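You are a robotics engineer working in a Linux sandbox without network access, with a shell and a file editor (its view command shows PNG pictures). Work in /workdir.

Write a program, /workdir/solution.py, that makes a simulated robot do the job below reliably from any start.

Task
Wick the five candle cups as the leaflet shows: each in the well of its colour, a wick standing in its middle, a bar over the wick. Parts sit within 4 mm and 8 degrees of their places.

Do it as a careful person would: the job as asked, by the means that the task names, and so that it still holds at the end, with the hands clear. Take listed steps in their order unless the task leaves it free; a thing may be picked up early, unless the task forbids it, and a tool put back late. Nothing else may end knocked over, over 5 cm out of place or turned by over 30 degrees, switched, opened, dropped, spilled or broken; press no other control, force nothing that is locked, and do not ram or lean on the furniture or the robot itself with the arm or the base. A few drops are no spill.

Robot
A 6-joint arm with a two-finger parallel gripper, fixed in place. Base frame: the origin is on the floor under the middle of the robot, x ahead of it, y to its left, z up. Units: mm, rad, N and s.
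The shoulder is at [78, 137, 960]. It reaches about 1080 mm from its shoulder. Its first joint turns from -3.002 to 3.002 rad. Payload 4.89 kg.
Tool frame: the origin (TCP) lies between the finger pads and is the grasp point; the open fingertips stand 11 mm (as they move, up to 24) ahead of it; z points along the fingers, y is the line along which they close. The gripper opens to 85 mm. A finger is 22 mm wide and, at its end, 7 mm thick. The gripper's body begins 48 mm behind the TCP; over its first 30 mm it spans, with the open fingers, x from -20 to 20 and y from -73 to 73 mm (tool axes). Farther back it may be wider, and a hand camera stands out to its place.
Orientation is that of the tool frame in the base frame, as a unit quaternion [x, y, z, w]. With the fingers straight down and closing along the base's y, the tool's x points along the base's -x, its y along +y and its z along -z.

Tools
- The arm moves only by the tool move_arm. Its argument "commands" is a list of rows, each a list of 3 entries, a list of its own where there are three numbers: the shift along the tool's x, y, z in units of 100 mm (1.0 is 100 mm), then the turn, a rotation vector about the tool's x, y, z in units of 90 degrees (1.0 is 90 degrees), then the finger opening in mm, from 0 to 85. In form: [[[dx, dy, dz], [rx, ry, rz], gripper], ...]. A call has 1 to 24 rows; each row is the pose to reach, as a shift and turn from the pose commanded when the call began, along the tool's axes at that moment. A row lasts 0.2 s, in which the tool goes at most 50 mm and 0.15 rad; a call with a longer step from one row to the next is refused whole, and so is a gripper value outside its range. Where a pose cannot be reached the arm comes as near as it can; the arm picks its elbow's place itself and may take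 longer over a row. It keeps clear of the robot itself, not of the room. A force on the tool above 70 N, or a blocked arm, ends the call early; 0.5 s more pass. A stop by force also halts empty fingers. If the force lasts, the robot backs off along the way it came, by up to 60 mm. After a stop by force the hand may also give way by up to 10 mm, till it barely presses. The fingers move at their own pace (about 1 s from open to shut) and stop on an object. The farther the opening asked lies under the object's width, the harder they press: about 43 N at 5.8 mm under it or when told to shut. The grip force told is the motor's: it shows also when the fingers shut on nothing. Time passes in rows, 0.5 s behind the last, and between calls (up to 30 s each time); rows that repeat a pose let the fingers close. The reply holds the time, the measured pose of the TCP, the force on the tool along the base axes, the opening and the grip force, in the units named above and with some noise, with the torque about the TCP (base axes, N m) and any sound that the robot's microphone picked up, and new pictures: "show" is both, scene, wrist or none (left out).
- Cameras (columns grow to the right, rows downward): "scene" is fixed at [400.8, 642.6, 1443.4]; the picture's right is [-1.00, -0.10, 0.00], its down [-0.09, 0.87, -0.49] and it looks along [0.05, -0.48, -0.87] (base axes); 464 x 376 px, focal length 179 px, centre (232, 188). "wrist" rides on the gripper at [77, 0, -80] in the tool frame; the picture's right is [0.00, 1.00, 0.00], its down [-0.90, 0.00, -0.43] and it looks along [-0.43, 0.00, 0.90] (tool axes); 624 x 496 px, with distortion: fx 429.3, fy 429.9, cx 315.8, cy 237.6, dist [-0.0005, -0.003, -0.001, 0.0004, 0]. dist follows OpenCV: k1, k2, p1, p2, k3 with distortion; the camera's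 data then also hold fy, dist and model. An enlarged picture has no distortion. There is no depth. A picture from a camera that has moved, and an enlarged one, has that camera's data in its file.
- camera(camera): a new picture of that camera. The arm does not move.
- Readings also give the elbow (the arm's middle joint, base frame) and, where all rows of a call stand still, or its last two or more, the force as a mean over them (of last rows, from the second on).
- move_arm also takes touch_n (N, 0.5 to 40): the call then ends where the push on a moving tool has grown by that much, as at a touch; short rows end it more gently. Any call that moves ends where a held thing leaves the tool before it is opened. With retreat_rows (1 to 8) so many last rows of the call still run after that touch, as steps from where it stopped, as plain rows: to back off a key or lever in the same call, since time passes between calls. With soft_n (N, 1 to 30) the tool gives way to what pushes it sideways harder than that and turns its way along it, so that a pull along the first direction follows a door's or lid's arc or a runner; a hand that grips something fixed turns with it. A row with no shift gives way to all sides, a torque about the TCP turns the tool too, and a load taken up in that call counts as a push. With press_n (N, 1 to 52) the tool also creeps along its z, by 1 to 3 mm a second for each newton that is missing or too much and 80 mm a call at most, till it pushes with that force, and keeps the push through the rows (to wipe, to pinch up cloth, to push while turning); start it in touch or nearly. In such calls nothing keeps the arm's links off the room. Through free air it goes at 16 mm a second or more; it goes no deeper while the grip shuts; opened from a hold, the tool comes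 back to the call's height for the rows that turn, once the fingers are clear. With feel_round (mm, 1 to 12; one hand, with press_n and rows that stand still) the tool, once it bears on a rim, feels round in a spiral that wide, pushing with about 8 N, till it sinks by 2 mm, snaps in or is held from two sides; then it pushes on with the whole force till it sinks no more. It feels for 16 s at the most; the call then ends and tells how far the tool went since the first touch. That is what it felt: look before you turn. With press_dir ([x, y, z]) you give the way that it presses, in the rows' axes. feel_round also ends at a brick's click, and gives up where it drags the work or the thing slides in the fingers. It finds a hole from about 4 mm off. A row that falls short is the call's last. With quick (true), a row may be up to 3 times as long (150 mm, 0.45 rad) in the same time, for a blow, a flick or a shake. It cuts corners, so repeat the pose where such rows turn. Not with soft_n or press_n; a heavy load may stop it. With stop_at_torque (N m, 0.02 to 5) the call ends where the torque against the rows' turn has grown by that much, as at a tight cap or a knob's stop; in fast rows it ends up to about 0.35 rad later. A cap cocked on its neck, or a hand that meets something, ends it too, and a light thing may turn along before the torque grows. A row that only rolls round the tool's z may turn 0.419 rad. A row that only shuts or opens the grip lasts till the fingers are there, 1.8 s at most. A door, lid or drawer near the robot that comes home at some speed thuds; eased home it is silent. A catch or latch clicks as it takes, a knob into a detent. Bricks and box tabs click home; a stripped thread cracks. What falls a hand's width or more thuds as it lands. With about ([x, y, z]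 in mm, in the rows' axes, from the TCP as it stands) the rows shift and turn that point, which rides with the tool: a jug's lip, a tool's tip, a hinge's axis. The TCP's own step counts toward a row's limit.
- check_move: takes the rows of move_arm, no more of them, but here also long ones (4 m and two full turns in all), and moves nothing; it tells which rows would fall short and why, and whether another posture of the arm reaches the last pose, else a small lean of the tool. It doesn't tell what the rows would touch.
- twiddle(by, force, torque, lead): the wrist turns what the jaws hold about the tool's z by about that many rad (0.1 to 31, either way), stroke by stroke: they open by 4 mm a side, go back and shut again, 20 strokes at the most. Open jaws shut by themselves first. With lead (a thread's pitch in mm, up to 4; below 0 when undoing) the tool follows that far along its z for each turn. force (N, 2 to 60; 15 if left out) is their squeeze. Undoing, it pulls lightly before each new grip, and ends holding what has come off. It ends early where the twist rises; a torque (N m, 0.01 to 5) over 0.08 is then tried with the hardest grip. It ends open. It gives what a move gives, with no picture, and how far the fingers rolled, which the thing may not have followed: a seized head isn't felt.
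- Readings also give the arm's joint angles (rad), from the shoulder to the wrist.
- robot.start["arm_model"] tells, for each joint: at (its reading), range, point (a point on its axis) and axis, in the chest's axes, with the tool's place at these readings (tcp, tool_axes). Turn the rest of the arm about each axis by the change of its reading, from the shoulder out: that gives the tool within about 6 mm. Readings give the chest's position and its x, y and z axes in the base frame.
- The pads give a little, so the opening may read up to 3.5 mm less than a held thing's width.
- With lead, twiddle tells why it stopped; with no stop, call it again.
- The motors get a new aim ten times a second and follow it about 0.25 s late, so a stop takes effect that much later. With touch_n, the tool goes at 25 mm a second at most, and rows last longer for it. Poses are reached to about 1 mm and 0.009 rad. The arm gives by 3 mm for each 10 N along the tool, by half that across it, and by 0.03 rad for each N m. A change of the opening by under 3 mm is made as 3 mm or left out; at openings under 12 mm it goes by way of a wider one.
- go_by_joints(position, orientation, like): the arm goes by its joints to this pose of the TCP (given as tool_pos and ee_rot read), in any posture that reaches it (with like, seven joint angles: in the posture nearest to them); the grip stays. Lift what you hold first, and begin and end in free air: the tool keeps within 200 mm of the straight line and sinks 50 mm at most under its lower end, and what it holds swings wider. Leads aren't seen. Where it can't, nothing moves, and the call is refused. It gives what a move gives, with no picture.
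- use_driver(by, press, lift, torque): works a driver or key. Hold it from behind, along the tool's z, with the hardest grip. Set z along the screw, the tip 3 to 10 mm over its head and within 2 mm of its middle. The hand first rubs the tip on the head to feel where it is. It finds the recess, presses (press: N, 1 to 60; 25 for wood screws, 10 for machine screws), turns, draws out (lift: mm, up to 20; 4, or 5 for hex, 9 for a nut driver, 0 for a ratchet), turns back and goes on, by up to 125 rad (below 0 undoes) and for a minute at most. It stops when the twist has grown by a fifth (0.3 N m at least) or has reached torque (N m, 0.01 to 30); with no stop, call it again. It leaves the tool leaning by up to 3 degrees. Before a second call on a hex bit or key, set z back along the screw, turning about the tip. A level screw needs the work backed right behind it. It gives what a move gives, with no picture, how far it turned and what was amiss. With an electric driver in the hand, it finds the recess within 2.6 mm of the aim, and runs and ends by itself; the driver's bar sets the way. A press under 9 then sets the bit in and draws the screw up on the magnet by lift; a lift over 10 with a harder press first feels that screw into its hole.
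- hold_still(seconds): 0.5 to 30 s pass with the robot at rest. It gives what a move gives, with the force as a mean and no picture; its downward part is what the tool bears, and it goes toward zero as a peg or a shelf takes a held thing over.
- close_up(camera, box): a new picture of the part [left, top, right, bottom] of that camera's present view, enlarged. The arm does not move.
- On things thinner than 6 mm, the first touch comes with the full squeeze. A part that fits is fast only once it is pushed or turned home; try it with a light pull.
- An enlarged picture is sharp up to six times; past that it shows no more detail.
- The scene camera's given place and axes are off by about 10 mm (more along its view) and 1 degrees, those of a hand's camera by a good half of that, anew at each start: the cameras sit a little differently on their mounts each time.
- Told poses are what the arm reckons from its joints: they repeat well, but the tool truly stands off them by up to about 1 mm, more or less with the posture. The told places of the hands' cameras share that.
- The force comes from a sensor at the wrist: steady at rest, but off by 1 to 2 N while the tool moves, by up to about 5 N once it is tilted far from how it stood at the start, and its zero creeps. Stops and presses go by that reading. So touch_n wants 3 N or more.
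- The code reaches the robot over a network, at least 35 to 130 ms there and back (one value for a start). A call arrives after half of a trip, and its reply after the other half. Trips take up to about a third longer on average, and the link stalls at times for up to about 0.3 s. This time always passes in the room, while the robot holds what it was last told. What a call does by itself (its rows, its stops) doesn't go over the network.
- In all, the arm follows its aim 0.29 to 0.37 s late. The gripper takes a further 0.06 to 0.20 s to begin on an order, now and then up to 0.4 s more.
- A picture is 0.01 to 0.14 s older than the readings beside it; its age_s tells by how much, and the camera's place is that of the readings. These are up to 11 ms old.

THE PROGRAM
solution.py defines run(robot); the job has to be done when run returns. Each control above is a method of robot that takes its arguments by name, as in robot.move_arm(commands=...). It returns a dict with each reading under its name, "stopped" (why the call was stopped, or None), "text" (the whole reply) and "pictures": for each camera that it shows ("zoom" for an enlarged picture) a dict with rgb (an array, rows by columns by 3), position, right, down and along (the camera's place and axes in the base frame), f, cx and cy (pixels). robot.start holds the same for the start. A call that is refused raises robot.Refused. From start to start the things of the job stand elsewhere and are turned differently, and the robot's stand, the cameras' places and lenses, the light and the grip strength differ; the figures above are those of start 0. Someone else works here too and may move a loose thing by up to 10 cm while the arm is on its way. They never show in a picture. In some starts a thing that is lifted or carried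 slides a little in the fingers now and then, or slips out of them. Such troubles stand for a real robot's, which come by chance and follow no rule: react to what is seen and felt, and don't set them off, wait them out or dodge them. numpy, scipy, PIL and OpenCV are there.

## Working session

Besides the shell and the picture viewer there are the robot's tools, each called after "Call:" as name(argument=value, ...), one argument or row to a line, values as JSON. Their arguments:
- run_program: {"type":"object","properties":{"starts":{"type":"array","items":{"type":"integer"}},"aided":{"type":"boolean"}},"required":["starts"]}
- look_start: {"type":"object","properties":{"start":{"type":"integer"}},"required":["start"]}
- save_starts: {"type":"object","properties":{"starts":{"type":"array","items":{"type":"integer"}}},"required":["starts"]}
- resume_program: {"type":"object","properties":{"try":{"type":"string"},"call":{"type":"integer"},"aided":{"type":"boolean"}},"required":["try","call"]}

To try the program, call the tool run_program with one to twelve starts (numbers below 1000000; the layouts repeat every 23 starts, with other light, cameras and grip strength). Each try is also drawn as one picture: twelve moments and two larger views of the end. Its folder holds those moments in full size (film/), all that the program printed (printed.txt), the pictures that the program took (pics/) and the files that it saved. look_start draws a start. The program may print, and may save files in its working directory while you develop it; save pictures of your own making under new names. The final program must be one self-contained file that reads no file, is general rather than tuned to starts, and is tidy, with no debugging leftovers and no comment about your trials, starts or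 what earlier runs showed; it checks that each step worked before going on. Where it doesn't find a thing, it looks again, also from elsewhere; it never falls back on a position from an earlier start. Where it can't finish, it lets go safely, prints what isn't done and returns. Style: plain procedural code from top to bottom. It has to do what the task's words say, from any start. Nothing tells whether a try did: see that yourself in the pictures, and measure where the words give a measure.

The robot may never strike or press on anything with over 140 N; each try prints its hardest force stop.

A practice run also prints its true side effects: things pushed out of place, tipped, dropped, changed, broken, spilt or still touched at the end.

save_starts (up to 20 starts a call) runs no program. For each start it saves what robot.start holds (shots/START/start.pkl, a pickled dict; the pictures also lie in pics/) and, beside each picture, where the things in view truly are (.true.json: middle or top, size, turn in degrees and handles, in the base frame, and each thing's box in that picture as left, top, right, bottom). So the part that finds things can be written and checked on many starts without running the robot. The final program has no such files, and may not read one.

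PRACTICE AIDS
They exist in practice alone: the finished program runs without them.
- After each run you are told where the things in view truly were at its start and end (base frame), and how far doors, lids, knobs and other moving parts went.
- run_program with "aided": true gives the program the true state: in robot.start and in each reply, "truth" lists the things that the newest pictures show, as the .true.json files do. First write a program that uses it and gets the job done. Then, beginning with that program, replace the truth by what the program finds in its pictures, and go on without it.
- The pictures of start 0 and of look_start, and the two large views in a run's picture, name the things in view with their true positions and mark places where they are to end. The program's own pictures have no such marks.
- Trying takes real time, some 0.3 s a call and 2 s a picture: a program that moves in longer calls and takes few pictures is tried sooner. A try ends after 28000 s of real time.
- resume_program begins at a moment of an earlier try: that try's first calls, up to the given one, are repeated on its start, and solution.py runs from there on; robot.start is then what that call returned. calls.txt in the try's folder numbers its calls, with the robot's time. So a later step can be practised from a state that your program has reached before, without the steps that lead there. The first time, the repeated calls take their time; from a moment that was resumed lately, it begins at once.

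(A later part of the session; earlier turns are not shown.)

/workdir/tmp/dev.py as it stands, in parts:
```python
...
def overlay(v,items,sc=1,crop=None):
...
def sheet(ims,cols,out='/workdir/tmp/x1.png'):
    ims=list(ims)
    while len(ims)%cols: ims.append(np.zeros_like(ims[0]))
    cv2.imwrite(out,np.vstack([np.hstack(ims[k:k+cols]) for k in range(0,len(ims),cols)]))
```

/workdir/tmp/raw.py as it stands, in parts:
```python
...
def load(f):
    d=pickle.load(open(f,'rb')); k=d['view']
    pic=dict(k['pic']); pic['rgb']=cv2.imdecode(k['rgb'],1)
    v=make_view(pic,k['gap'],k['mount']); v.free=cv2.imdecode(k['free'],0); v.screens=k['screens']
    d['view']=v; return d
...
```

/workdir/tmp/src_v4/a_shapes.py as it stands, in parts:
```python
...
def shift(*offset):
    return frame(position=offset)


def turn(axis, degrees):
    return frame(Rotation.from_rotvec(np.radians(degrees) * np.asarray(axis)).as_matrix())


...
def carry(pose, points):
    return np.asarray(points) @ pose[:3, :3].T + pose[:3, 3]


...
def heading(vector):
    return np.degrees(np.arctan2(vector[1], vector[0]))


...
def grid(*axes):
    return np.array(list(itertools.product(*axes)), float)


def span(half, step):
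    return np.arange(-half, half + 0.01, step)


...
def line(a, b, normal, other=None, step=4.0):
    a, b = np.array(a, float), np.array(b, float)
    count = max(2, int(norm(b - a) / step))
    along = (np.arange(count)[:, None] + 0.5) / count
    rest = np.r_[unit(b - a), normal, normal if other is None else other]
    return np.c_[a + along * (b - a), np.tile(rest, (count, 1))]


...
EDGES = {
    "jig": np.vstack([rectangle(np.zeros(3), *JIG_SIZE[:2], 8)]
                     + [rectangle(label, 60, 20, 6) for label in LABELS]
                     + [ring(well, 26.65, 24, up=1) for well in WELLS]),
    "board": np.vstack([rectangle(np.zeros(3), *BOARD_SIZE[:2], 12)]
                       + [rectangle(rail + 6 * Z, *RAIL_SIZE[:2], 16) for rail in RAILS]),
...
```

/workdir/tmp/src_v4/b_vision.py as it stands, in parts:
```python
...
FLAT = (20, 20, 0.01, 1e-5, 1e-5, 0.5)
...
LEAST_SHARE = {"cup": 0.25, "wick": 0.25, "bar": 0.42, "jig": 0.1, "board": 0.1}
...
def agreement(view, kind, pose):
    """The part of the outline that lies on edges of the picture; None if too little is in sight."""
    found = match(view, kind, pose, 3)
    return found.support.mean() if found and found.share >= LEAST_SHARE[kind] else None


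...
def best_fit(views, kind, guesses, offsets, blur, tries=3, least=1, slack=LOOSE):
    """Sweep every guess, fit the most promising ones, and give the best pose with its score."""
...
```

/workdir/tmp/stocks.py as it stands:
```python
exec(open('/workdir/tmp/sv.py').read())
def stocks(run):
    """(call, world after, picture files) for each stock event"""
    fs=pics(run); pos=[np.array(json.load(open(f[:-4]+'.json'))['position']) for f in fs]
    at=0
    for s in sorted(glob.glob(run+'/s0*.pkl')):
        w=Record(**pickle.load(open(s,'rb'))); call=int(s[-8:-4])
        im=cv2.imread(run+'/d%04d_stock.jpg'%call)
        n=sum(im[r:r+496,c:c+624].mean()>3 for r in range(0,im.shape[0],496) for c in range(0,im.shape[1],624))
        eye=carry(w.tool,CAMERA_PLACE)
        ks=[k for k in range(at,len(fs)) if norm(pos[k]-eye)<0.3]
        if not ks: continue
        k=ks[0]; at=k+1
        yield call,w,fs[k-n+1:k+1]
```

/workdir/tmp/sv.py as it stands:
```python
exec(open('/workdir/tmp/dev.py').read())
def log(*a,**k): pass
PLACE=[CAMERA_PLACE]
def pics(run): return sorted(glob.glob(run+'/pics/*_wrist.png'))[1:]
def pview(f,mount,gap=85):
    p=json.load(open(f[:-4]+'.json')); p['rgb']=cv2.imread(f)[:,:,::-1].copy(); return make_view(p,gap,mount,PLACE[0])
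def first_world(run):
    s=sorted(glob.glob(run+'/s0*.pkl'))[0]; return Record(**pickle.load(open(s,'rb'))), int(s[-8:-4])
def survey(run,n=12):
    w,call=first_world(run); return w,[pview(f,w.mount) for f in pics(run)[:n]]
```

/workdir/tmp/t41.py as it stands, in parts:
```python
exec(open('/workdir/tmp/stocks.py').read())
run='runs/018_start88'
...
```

View /workdir/runs/019_start1/film.png

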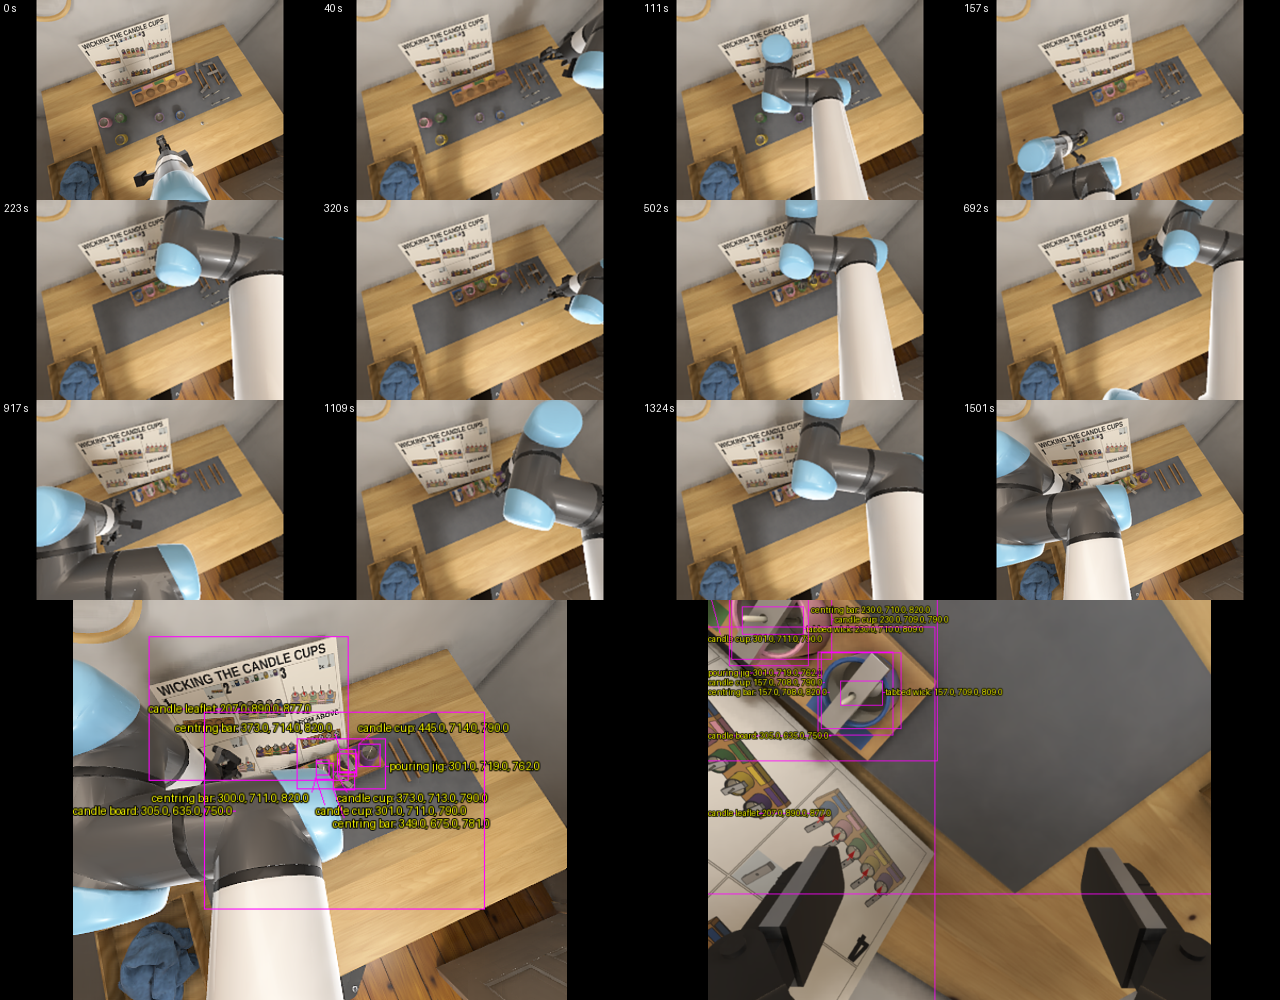

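```bash
cd /workdir; L() { grep -v ' stock \|parts:\|in cup\|   well\|mouth vote\|hold \(cup\|wick\|bar\)\|target\|  jig\|grip miss\|slid off' runs/$1/log.txt | sed 's/; the commanded pose is now the measured one//' | cut -c1-150; }; L 019_start4 | awk '$1>=150' | head -32; echo; L 019_start15 | awk '$1>=110' | head -20; echo;  L 019_start11 | awk '$1>=95' | head -30; python - <<'E'
import json,glob,numpy as np
for s in range(23):
    T=[t for f in glob.glob('/workdir/shots/%d/pics/*.true.json'%s) for t in (lambda j: j if isinstance(j,list) else j.get('things',j))(json.load(open(f)))]
    g=lambda n:[t for t in T if t['name']==n][:1]
    l,j=g('candle leaflet'),g('pouring jig')
    if l and j: print(s,np.round(np.subtract(l[0]['centre'],j[0]['centre'])),l[0].get('size'),l[0].get('turn',l[0].get('yaw')),end=' | ')
print(l)
E
```

```text
 153   410s pick wick [275.1 487.5 789.3] tilt 0 -> well 4 4 cost 0 grip 3/21 lean 0
 154   414s     pick wick mark 0.85 d [0.5 0.5 0. ] rot [0. 0. 0.] vs truth [-0.4 -1.   0.3] tilt 0/0
 159   425s   put missed 1.3 off [-0.3  0. ] force [-0.3, -0.6, 1.3] stopped in row 4: the force on the tool 
 163   432s     left wick mark 0.85 d [ 0.4  0.6 -0. ] rot [0.  0.  0.1] vs truth [ 0.2 -1.4 -0.2] tilt 0/0
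 167   442s pick bar [436.1 609.4 761.5] tilt 0 -> well 0 0 cost 2 grip 16/34 lean 0
 168   447s     pick bar mark 0.71 d [ 0.6 -0.9  0.1] rot [-3.7 -0.1  0.1] vs truth [ 0.6 -1.4 -1.4] tilt 3/0
 173   461s   put missed 0.3 off [0.4 0.4] force [-0.2, -0.6, 1.0] stopped in row 3: the force on the tool 
 176   466s     left bar mark 0.63 d [0.7 0.3 0. ] rot [ 0.  -0.1  0.1] vs truth [-0.4 -1.  -0.7] tilt 0/0
 177   468s     left bar mark 0.66 d [0.8 0.4 0. ] rot [ 0.  -0.   0.3] vs truth [-0.3 -1.  -0.7] tilt 0/0
 177   468s pick bar [435.8 559.2 761.7] tilt 0 -> well 1 1 cost 2 grip 16/34 lean 0
 179   475s     pick bar mark 0.70 d [ 0.6 -0.6  0.1] rot [-3.5  0.2  0.3] vs truth [ 0.4 -1.4 -1.3] tilt 3/0
 184   489s   put missed 1.3 off [-0.5 -0.2] force [-0.3, -0.8, 0.4] stopped in row 3: the force on the tool 
 187   494s     left bar mark 0.68 d [-0.8 -0.6  0. ] rot [ 0.4 -0.6 -2.6] vs truth [ 0.1 -1.1 -0.7] tilt 1/0
 187   494s pick bar [535.3 558.9 761.7] tilt 1 -> well 2 2 cost 2 grip 16/34 lean 1
 188   498s     pick bar mark 0.63 d [ 0.9 -0.4  0.1] rot [-4.  -0.5 -0.3] vs truth [ 0.2 -1.5 -1.2] tilt 3/0
 191   502s STOP staged in row 18: the held thing left the tool [230.2, 657.7, 894.1] 29.5
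 191   507s TROUBLE [230.2 657.  893.7] staged in row 18: the held thing left the tool
 196   517s INSPECT 3
 199   539s TROUBLE [257.6 681.7 933.5] no way to hold a bar
 203   567s pick bar [496.5 710.9 754.8] tilt 4 -> well 2 2 cost 0 grip 16/34 lean 4
 204   572s     pick bar mark 0.74 d [0.9 0.5 0. ] rot [4.3 0.5 0.4] vs truth [-0.7 -1.6 -0.1] tilt 0/0
 207   576s STOP staged in row 6: the held thing left the tool [344.8, 698.7, 892.3] 29.5
 207   578s TROUBLE [344.9 697.4 892.3] staged in row 6: the held thing left the tool
 212   588s INSPECT 4
 215   608s pick bar [397.2 710.3 757. ] tilt 89 -> well 2 None cost 47 grip 8/17 lean 15
 216   621s     pick bar mark 0.78 d [ 0.2  0.2 -0.1] rot [ 0.4  0.1 -0.2] vs truth [-0.6 -0.4 -0.1] tilt 89/90
 225   643s pick bar [573.2 671.8 753.8] tilt 1 -> well 2 2 cost 5 grip 66/84 lean 1
 226   648s     pick bar mark 0.77 d [ 0.7 -0.   0.4] rot [0.5 0.1 0.1] vs truth [ 1.  -1.2 -0.9] tilt 1/0
 232   667s   put missed 0.3 off [-0.3 -0.3] force [-0.9, -0.2, 0.4] stopped in row 3: the force on the tool 
 235   672s     left bar mark 0.90 d [-0.3  0.4 -0. ] rot [-0.   0.  -0.1] vs truth [-0.4 -1.2 -0.7] tilt 0/0
 235   672s TROUBLE [186.1 650.  886.2] no way to hold a bar
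 239   701s pick bar [216.1 488.9 757.4] tilt 90 -> well 3 3 cost 55 grip 66/84 lean 55

 110   309s   put missed 1.3 off [0.4 0.2] force [0.3, 0.1, 0.5] stopped in row 4: the force on the tool 
 114   315s     left wick mark 0.84 d [-0.3  1.2 -0. ] rot [ 0.  -0.   0.1] vs truth [ 0.3 -0.8 -0.6] tilt 0/0
 114   315s pick wick [554.6 455.2 788.8] tilt 0 -> well 1 1 cost 0 grip 3/21 lean 0
 115   319s     pick wick mark 0.86 d [0.4 0.4 0. ] rot [0. 0. 0.] vs truth [ 0.  -1.3 -0.2] tilt 0/0
 120   332s   put missed 0.6 off [-0.1  1.7] force [-0.5, -0.2, 1.2] stopped in row 4: the force on the tool 
 124   338s     left wick mark 0.84 d [ 2.1  2.2 -0. ] rot [-0.  -0.   0.1] vs truth [ 1.7  1.1 -0.6] tilt 0/0
 124   338s pick wick [469.3 380.8 779.8] tilt 0 -> well 2 2 cost 0 grip 3/21 lean 0
 125   342s     pick wick mark 0.84 d [-0.2  0.1  0. ] rot [ 0.  0. -0.] vs truth [ 0.1 -1.  -0.2] tilt 0/0
 130   355s   put missed 1.2 off [ 0.1 -0.1] force [0.1, -0.2, 0.1] stopped in row 4: the force on the tool 
 134   361s     left wick mark 0.83 d [2.3 2.8 0. ] rot [-0.  -0.   0.1] vs truth [ 1.9  1.6 -0.6] tilt 0/0
 135   364s     left wick mark 0.87 d [ 0.6  0.1 -0. ] rot [ 0.  -0.   0.1] vs truth [ 0.2 -1.1 -0.6] tilt 0/0
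 135   364s pick wick [503.  500.  753.7] tilt 94 -> well 3 None cost 55 grip 3/21 lean 49
 136   370s     pick wick mark 0.82 d [ 0.1 -0.  -0.1] rot [-0.4  2.2 -0. ] vs truth [ 0.1 -1.  -1.4] tilt 97/96
 146   396s pick wick [315.  498.7 788.8] tilt 0 -> well 3 3 cost 0 grip 3/21 lean 0
 147   403s     pick wick mark 0.87 d [-0.2  0.7  0. ] rot [0. 0. 0.] vs truth [-0.3 -1.6 -0.2] tilt 0/0
 152   415s   put missed 1.5 off [ 0.1 -0.5] force [0.4, -0.7, -0.1] stopped in row 4: the force on the tool 
 156   421s     left wick mark 0.84 d [-0.7  1.3 -0. ] rot [-0.  -0.   0.1] vs truth [-0.1 -1.  -0.6] tilt 0/0
 173   464s INSPECT 0
 176   482s INSPECT 1
 179   496s INSPECT 2

  98   261s   put missed 1.6 off [0.2 0.6] force [-0.2, -0.3, 1.5] stopped in row 4: the force on the tool 
 102   267s     left wick mark 0.82 d [0.7 3.3 0. ] rot [-0.  -0.1 -0.3] vs truth [ 0.5  1.3 -0.8] tilt 0/0
 102   267s pick wick [399.4 496.2 788.7] tilt 0 -> well 1 1 cost 0 grip 3/21 lean 0
 103   271s     pick wick mark 0.85 d [0.3 0.2 0. ] rot [0.  0.  0.1] vs truth [-0.3 -1.6 -0.3] tilt 0/0
 106   274s STOP staged in row 4: the held thing left the tool [329.8, 536.3, 950.5] 18.1
 106   276s TROUBLE [330.3 535.6 950.5] staged in row 4: the held thing left the tool
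 111   287s pick wick [369.7 440.9 788.7] tilt 0 -> well 1 1 cost 0 grip 3/21 lean 0
 112   293s     pick wick mark 0.86 d [0.  0.4 0. ] rot [0. 0. 0.] vs truth [-0.3 -1.7 -0.3] tilt 0/0
 117   306s   put missed 1.2 off [-0.4 -0.1] force [-0.3, 0.2, 1.1] stopped in row 4: the force on the tool 
 121   311s     left wick mark 0.91 d [0.  2.5 0. ] rot [-0.  -0.  -0.3] vs truth [-0.1 -1.1 -0.8] tilt 0/0
 121   311s pick wick [429.2 441.1 788.7] tilt 0 -> well 2 2 cost 0 grip 3/21 lean 0
 122   315s     pick wick mark 0.84 d [0.3 0.6 0. ] rot [0.  0.  0.1] vs truth [-0.5 -1.3 -0.3] tilt 0/0
 127   328s   put missed 1.9 off [0.2 0.7] force [-0.4, -0.9, 1.1] stopped in row 4: the force on the tool 
 131   333s     left wick mark 0.89 d [ 0.2  1.3 -0. ] rot [ 0.   0.  -0.3] vs truth [ 0.1 -1.9 -0.8] tilt 0/0
 131   333s pick wick [286.3 366.  779.7] tilt 0 -> well 3 3 cost 0 grip 3/21 lean 0
 132   337s     pick wick mark 0.90 d [-0.2  0.   0. ] rot [0.  0.  0.1] vs truth [ 0.1 -1.  -0.3] tilt 0/0
 137   349s   put missed 1.0 off [ 0.2 -0.3] force [0.0, 0.2, 1.1] stopped in row 4: the force on the tool 
 141   355s     left wick mark 0.88 d [-0.1  0.2 -0. ] rot [-0.  -0.  -0.3] vs truth [-0.3 -1.7 -0.8] tilt 0/0
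 141   355s pick wick [422.5 464.1 754. ] tilt 89 -> well 4 4 cost 60 grip 3/12 lean 64
 143   363s     pick wick mark 0.43 d [-1.4  2.1 -0.1] rot [-0.7  2.9  0. ] vs truth [-2.  -1.9 -1.1] tilt 92/96
 143   363s TROUBLE [435.  448.9 799.8] a wick isn't where it was
 147   374s TROUBLE [425.6 390.5 994.3] no way to hold a wick
 151   386s TROUBLE [425.5 393.1 994.5] no way to hold a wick
 155   398s pick wick [422.4 466.6 753.3] tilt 93 -> well 4 None cost 107 grip 3/21 lean 58
 157   410s     pick wick mark 0.84 d [ 0.1 -0.3 -0. ] rot [-0.8  3.7 -0. ] vs truth [-0.5 -1.7 -1.7] tilt 97/96
 167   435s pick wick [219.6 482.3 788.7] tilt 0 -> well 4 4 cost 0 grip 3/21 lean 0
 168   440s     pick wick mark 0.85 d [-0.1  0.8  0. ] rot [ 0.  0. -0.] vs truth [-0.4 -1.9 -0.3] tilt 0/0
 173   452s   put missed 1.2 off [0.5 1.3] force [-0.4, -0.2, 1.8] stopped in row 4: the force on the tool 
 177   457s     left wick mark 0.86 d [-0.2  1.4 -0. ] rot [ 0.  -0.  -0.3] vs truth [-0.4 -1.1 -0.8] tilt 0/0
 181   467s pick bar [378.9 603.6 761.8] tilt 0 -> well 0 0 cost 2 grip 16/34 lean 0
7 [  0. 161. 111.] [420.0, 193.0, 265.0] 0.0 | 22 [ 14. 165. 111.] [420.0, 193.0, 265.0] 0.0 | [{'name': 'candle leaflet', 'centre': [405.0, 895.0, 873.0], 'size': [420.0, 193.0, 265.0], 'yaw': 0.0, 'tilt': 0, 'foot_top_z': [740.0, 1005.0], 'box': [491, 154, 644, 492]}]
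```

```bash
cd /workdir; cat > tmp/t42.py <<'E'
exec(open('/workdir/tmp/stocks.py').read())
a,b,c,d=[carry(turn(X,-36),(x,0,z)) for x,z in ((-210,0),(210,0),(210,326),(-210,326))]
n=carry(turn(X,-36),-Y)
EDGES['leaflet']=np.vstack([line(p,q,n,step=8) for p,q in ((a,b),(b,c),(c,d),(d,a))]); LEAST_SHARE['leaflet']=0.1
run=sys.argv[1]
w,call=first_world(run); PLACE[0]=w.camera_place
views=[pview(f,w.mount) for f in pics(run)[:16]]
t=time.time()
g=[w.board@shift(0,164,-9)@turn(Z,yaw) for yaw in span(10,2)]
pose,mark=best_fit(views,'leaflet',g,grid(span(160,8),span(40,8),[0]),4,slack=FLAT)
rel=inv(w.board)@pose
print(run,rel[:3,3],'yaw %.1f mark %.2f t %.1f'%(heading(rel[:3,0]),mark,time.time()-t),[None if m is None else round(m,2) for m in (agreement(v,'leaflet',pose) for v in views)])
if len(sys.argv)>2: sheet([cv2.resize(overlay(v,[('leaflet',pose)]),None,fx=.75,fy=.75,interpolation=cv2.INTER_AREA) for v in views],4)
E
python tmp/t42.py runs/019_start1 show; for r in runs/019_start{2,3,4,11,13,15,17} runs/017_start{68,46}; do python tmp/t42.py $r & done; wait
```

```text
runs/019_start1 [-82.6 171.9  -9. ] yaw -0.5 mark 0.88 t 1.1 [np.float64(0.5), np.float64(0.81), np.float64(0.81), np.float64(0.96), None, np.float64(0.95), None, None, None, None, None, None, None, None, None, np.float64(0.61)]
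runs/019_start3 [ -2.3 172.7  -9. ] yaw -0.4 mark 0.52 t 3.4 [np.float64(0.73), np.float64(0.37), np.float64(0.44), np.float64(0.81), None, None, None, None, None, None, None, None, np.float64(0.08), np.float64(0.38), np.float64(0.41), np.float64(0.22)]
runs/017_start46 [ -2.2 170.8  -9. ] yaw -0.8 mark 0.47 t 3.5 [np.float64(0.64), np.float64(0.28), np.float64(0.21), np.float64(0.8), None, None, None, None, None, None, None, None, np.float64(0.34), np.float64(0.46), np.float64(0.29), np.float64(0.3)]
runs/019_start11 [ -1.3 177.   -9. ] yaw 1.4 mark 0.69 t 4.6 [np.float64(0.66), np.float64(0.84), np.float64(0.82), None, None, None, None, None, None, None, None, None, np.float64(0.4), np.float64(0.62), np.float64(0.4), np.float64(0.5)]
runs/019_start13 [ 12.6 186.8  -9. ] yaw 0.4 mark 0.72 t 5.7 [np.float64(0.74), np.float64(0.61), np.float64(0.87), None, None, None, None, None, None, None, None, None, np.float64(0.57), np.float64(0.84), np.float64(0.27), np.float64(0.41)]
runs/019_start15 [ -9.5 171.9  -9. ] yaw 0.6 mark 0.66 t 4.8 [np.float64(0.65), np.float64(0.89), np.float64(0.84), np.float64(0.23), None, None, None, None, None, None, None, None, np.float64(0.52), np.float64(0.69), np.float64(0.4), np.float64(0.38)]
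runs/019_start4 [ 16.9 175.5  -9. ] yaw 0.2 mark 0.68 t 5.4 [np.float64(0.77), np.float64(0.84), np.float64(0.86), None, None, np.float64(0.05), None, None, None, None, None, None, None, None, None, np.float64(0.26)]
runs/017_start68 [ 10.2 177.7  -9. ] yaw 0.4 mark 0.60 t 4.8 [np.float64(0.48), np.float64(0.8), np.float64(0.75), None, None, None, None, None, None, None, None, None, np.float64(0.23), np.float64(0.17), np.float64(0.39), None]
runs/019_start17 [ 34.9 177.5  -9. ] yaw -0.7 mark 0.76 t 4.7 [np.float64(0.9), np.float64(0.93), np.float64(0.78), None, None, None, None, None, None, None, None, None, np.float64(0.49), np.float64(0.51), np.float64(0.67), np.float64(0.39)]
runs/019_start2 [-16.5 184.5  -9. ] yaw -0.6 mark 0.81 t 5.2 [np.float64(0.74), np.float64(0.9), np.float64(0.79), None, None, None, None, None, None, None, None, None, None, None, None, np.float64(0.33)]
```

View /workdir/tmp/x1.png

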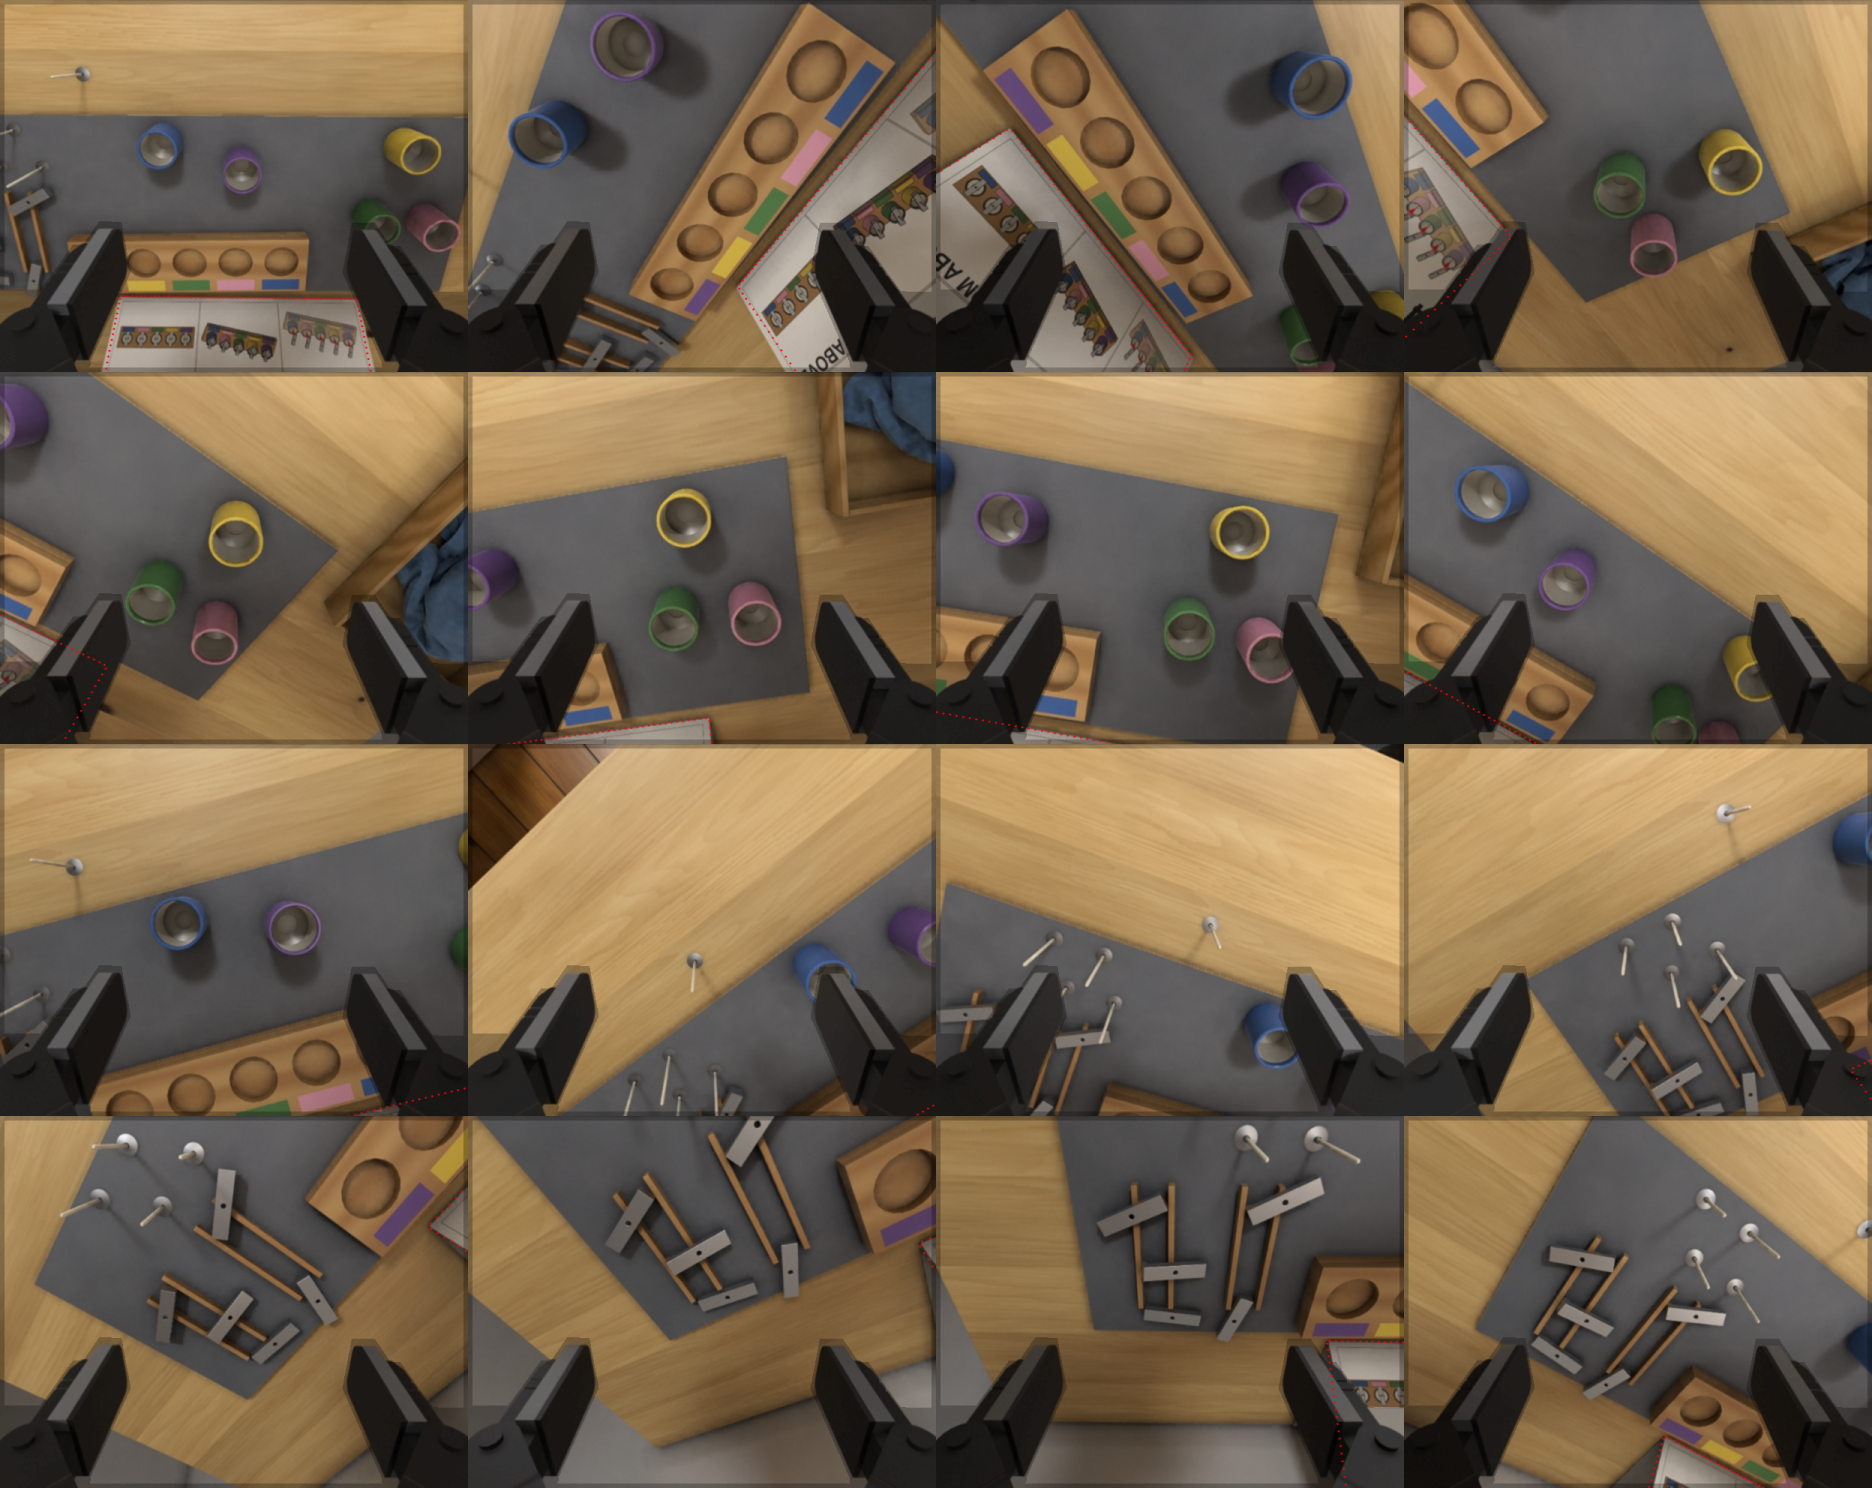

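```bash
cd /workdir; cat > tmp/t43.py <<'E'
exec(open('/workdir/tmp/stocks.py').read())
LEAST_SHARE['leaflet']=0.1
run=sys.argv[1]
w,call=first_world(run); PLACE[0]=w.camera_place
views=[pview(f,w.mount) for f in pics(run)[:16]]
out=[]
for slope,half,z in ((36,210,-9),(34,210,-9),(38,210,-9),(36,210,-6),(36,210,-3),(34,210,-6),(38,210,-6),(32,210,-9),(40,210,-9)):
    a,b,c,d=[carry(turn(X,-slope),(x,0,zz)) for x,zz in ((-half,0),(half,0),(half,326),(-half,326))]
    n=carry(turn(X,-slope),-Y)
    EDGES['leaflet']=np.vstack([line(p,q,n,step=8) for p,q in ((a,b),(b,c),(c,d),(d,a))])
    g=[w.board@shift(0,170,z)@turn(Z,yaw) for yaw in span(4,2)]
    pose,mark=best_fit(views,'leaflet',g,grid(span(120,8),span(24,8),[0]),4,slack=FLAT)
    out.append('%d/%d y%.0f %.2f'%(slope,z,(inv(w.board)@pose)[1,3],mark))
print(run,out)
E
for r in runs/019_start{1,2,3,4,11,13} runs/017_start{68,46}; do python tmp/t43.py $r & done; wait
```

```text
runs/019_start2 ['36/-9 y184 0.81', '34/-9 y184 0.82', '38/-9 y184 0.78', '36/-6 y182 0.83', '36/-3 y180 0.89', '34/-6 y182 0.82', '38/-6 y183 0.88', '32/-9 y184 0.78', '40/-9 y185 0.78']
runs/019_start4 ['36/-9 y176 0.68', '34/-9 y176 0.66', '38/-9 y176 0.69', '36/-6 y174 0.82', '36/-3 y172 0.85', '34/-6 y174 0.82', '38/-6 y174 0.83', '32/-9 y176 0.67', '40/-9 y176 0.68']
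runs/017_start46 ['36/-9 y166 0.60', '34/-9 y166 0.62', '38/-9 y177 0.45', '36/-6 y168 0.48', '36/-3 y173 0.62', '34/-6 y168 0.50', '38/-6 y168 0.47', '32/-9 y166 0.62', '40/-9 y177 0.45']
runs/019_start13 ['36/-9 y187 0.70', '34/-9 y187 0.75', '38/-9 y187 0.69', '36/-6 y185 0.83', '36/-3 y182 0.88', '34/-6 y185 0.83', '38/-6 y185 0.83', '32/-9 y187 0.75', '40/-9 y187 0.68']
runs/019_start11 ['36/-9 y177 0.70', '34/-9 y177 0.73', '38/-9 y177 0.68', '36/-6 y175 0.74', '36/-3 y173 0.81', '34/-6 y175 0.78', '38/-6 y175 0.72', '32/-9 y177 0.76', '40/-9 y177 0.67']
runs/017_start68 ['36/-9 y178 0.60', '34/-9 y178 0.63', '38/-9 y178 0.59', '36/-6 y168 0.70', '36/-3 y170 0.56', '34/-6 y168 0.70', '38/-6 y168 0.69', '32/-9 y169 0.58', '40/-9 y177 0.59']
runs/019_start3 ['36/-9 y165 0.49', '34/-9 y165 0.51', '38/-9 y165 0.48', '36/-6 y169 0.43', '36/-3 y162 0.57', '34/-6 y169 0.43', '38/-6 y169 0.42', '32/-9 y165 0.56', '40/-9 y165 0.46']
runs/019_start1 ['36/-9 y172 0.89', '34/-9 y172 0.89', '38/-9 y172 0.88', '36/-6 y170 0.92', '36/-3 y168 0.90', '34/-6 y170 0.92', '38/-6 y170 0.92', '32/-9 y172 0.86', '40/-9 y172 0.88']
```

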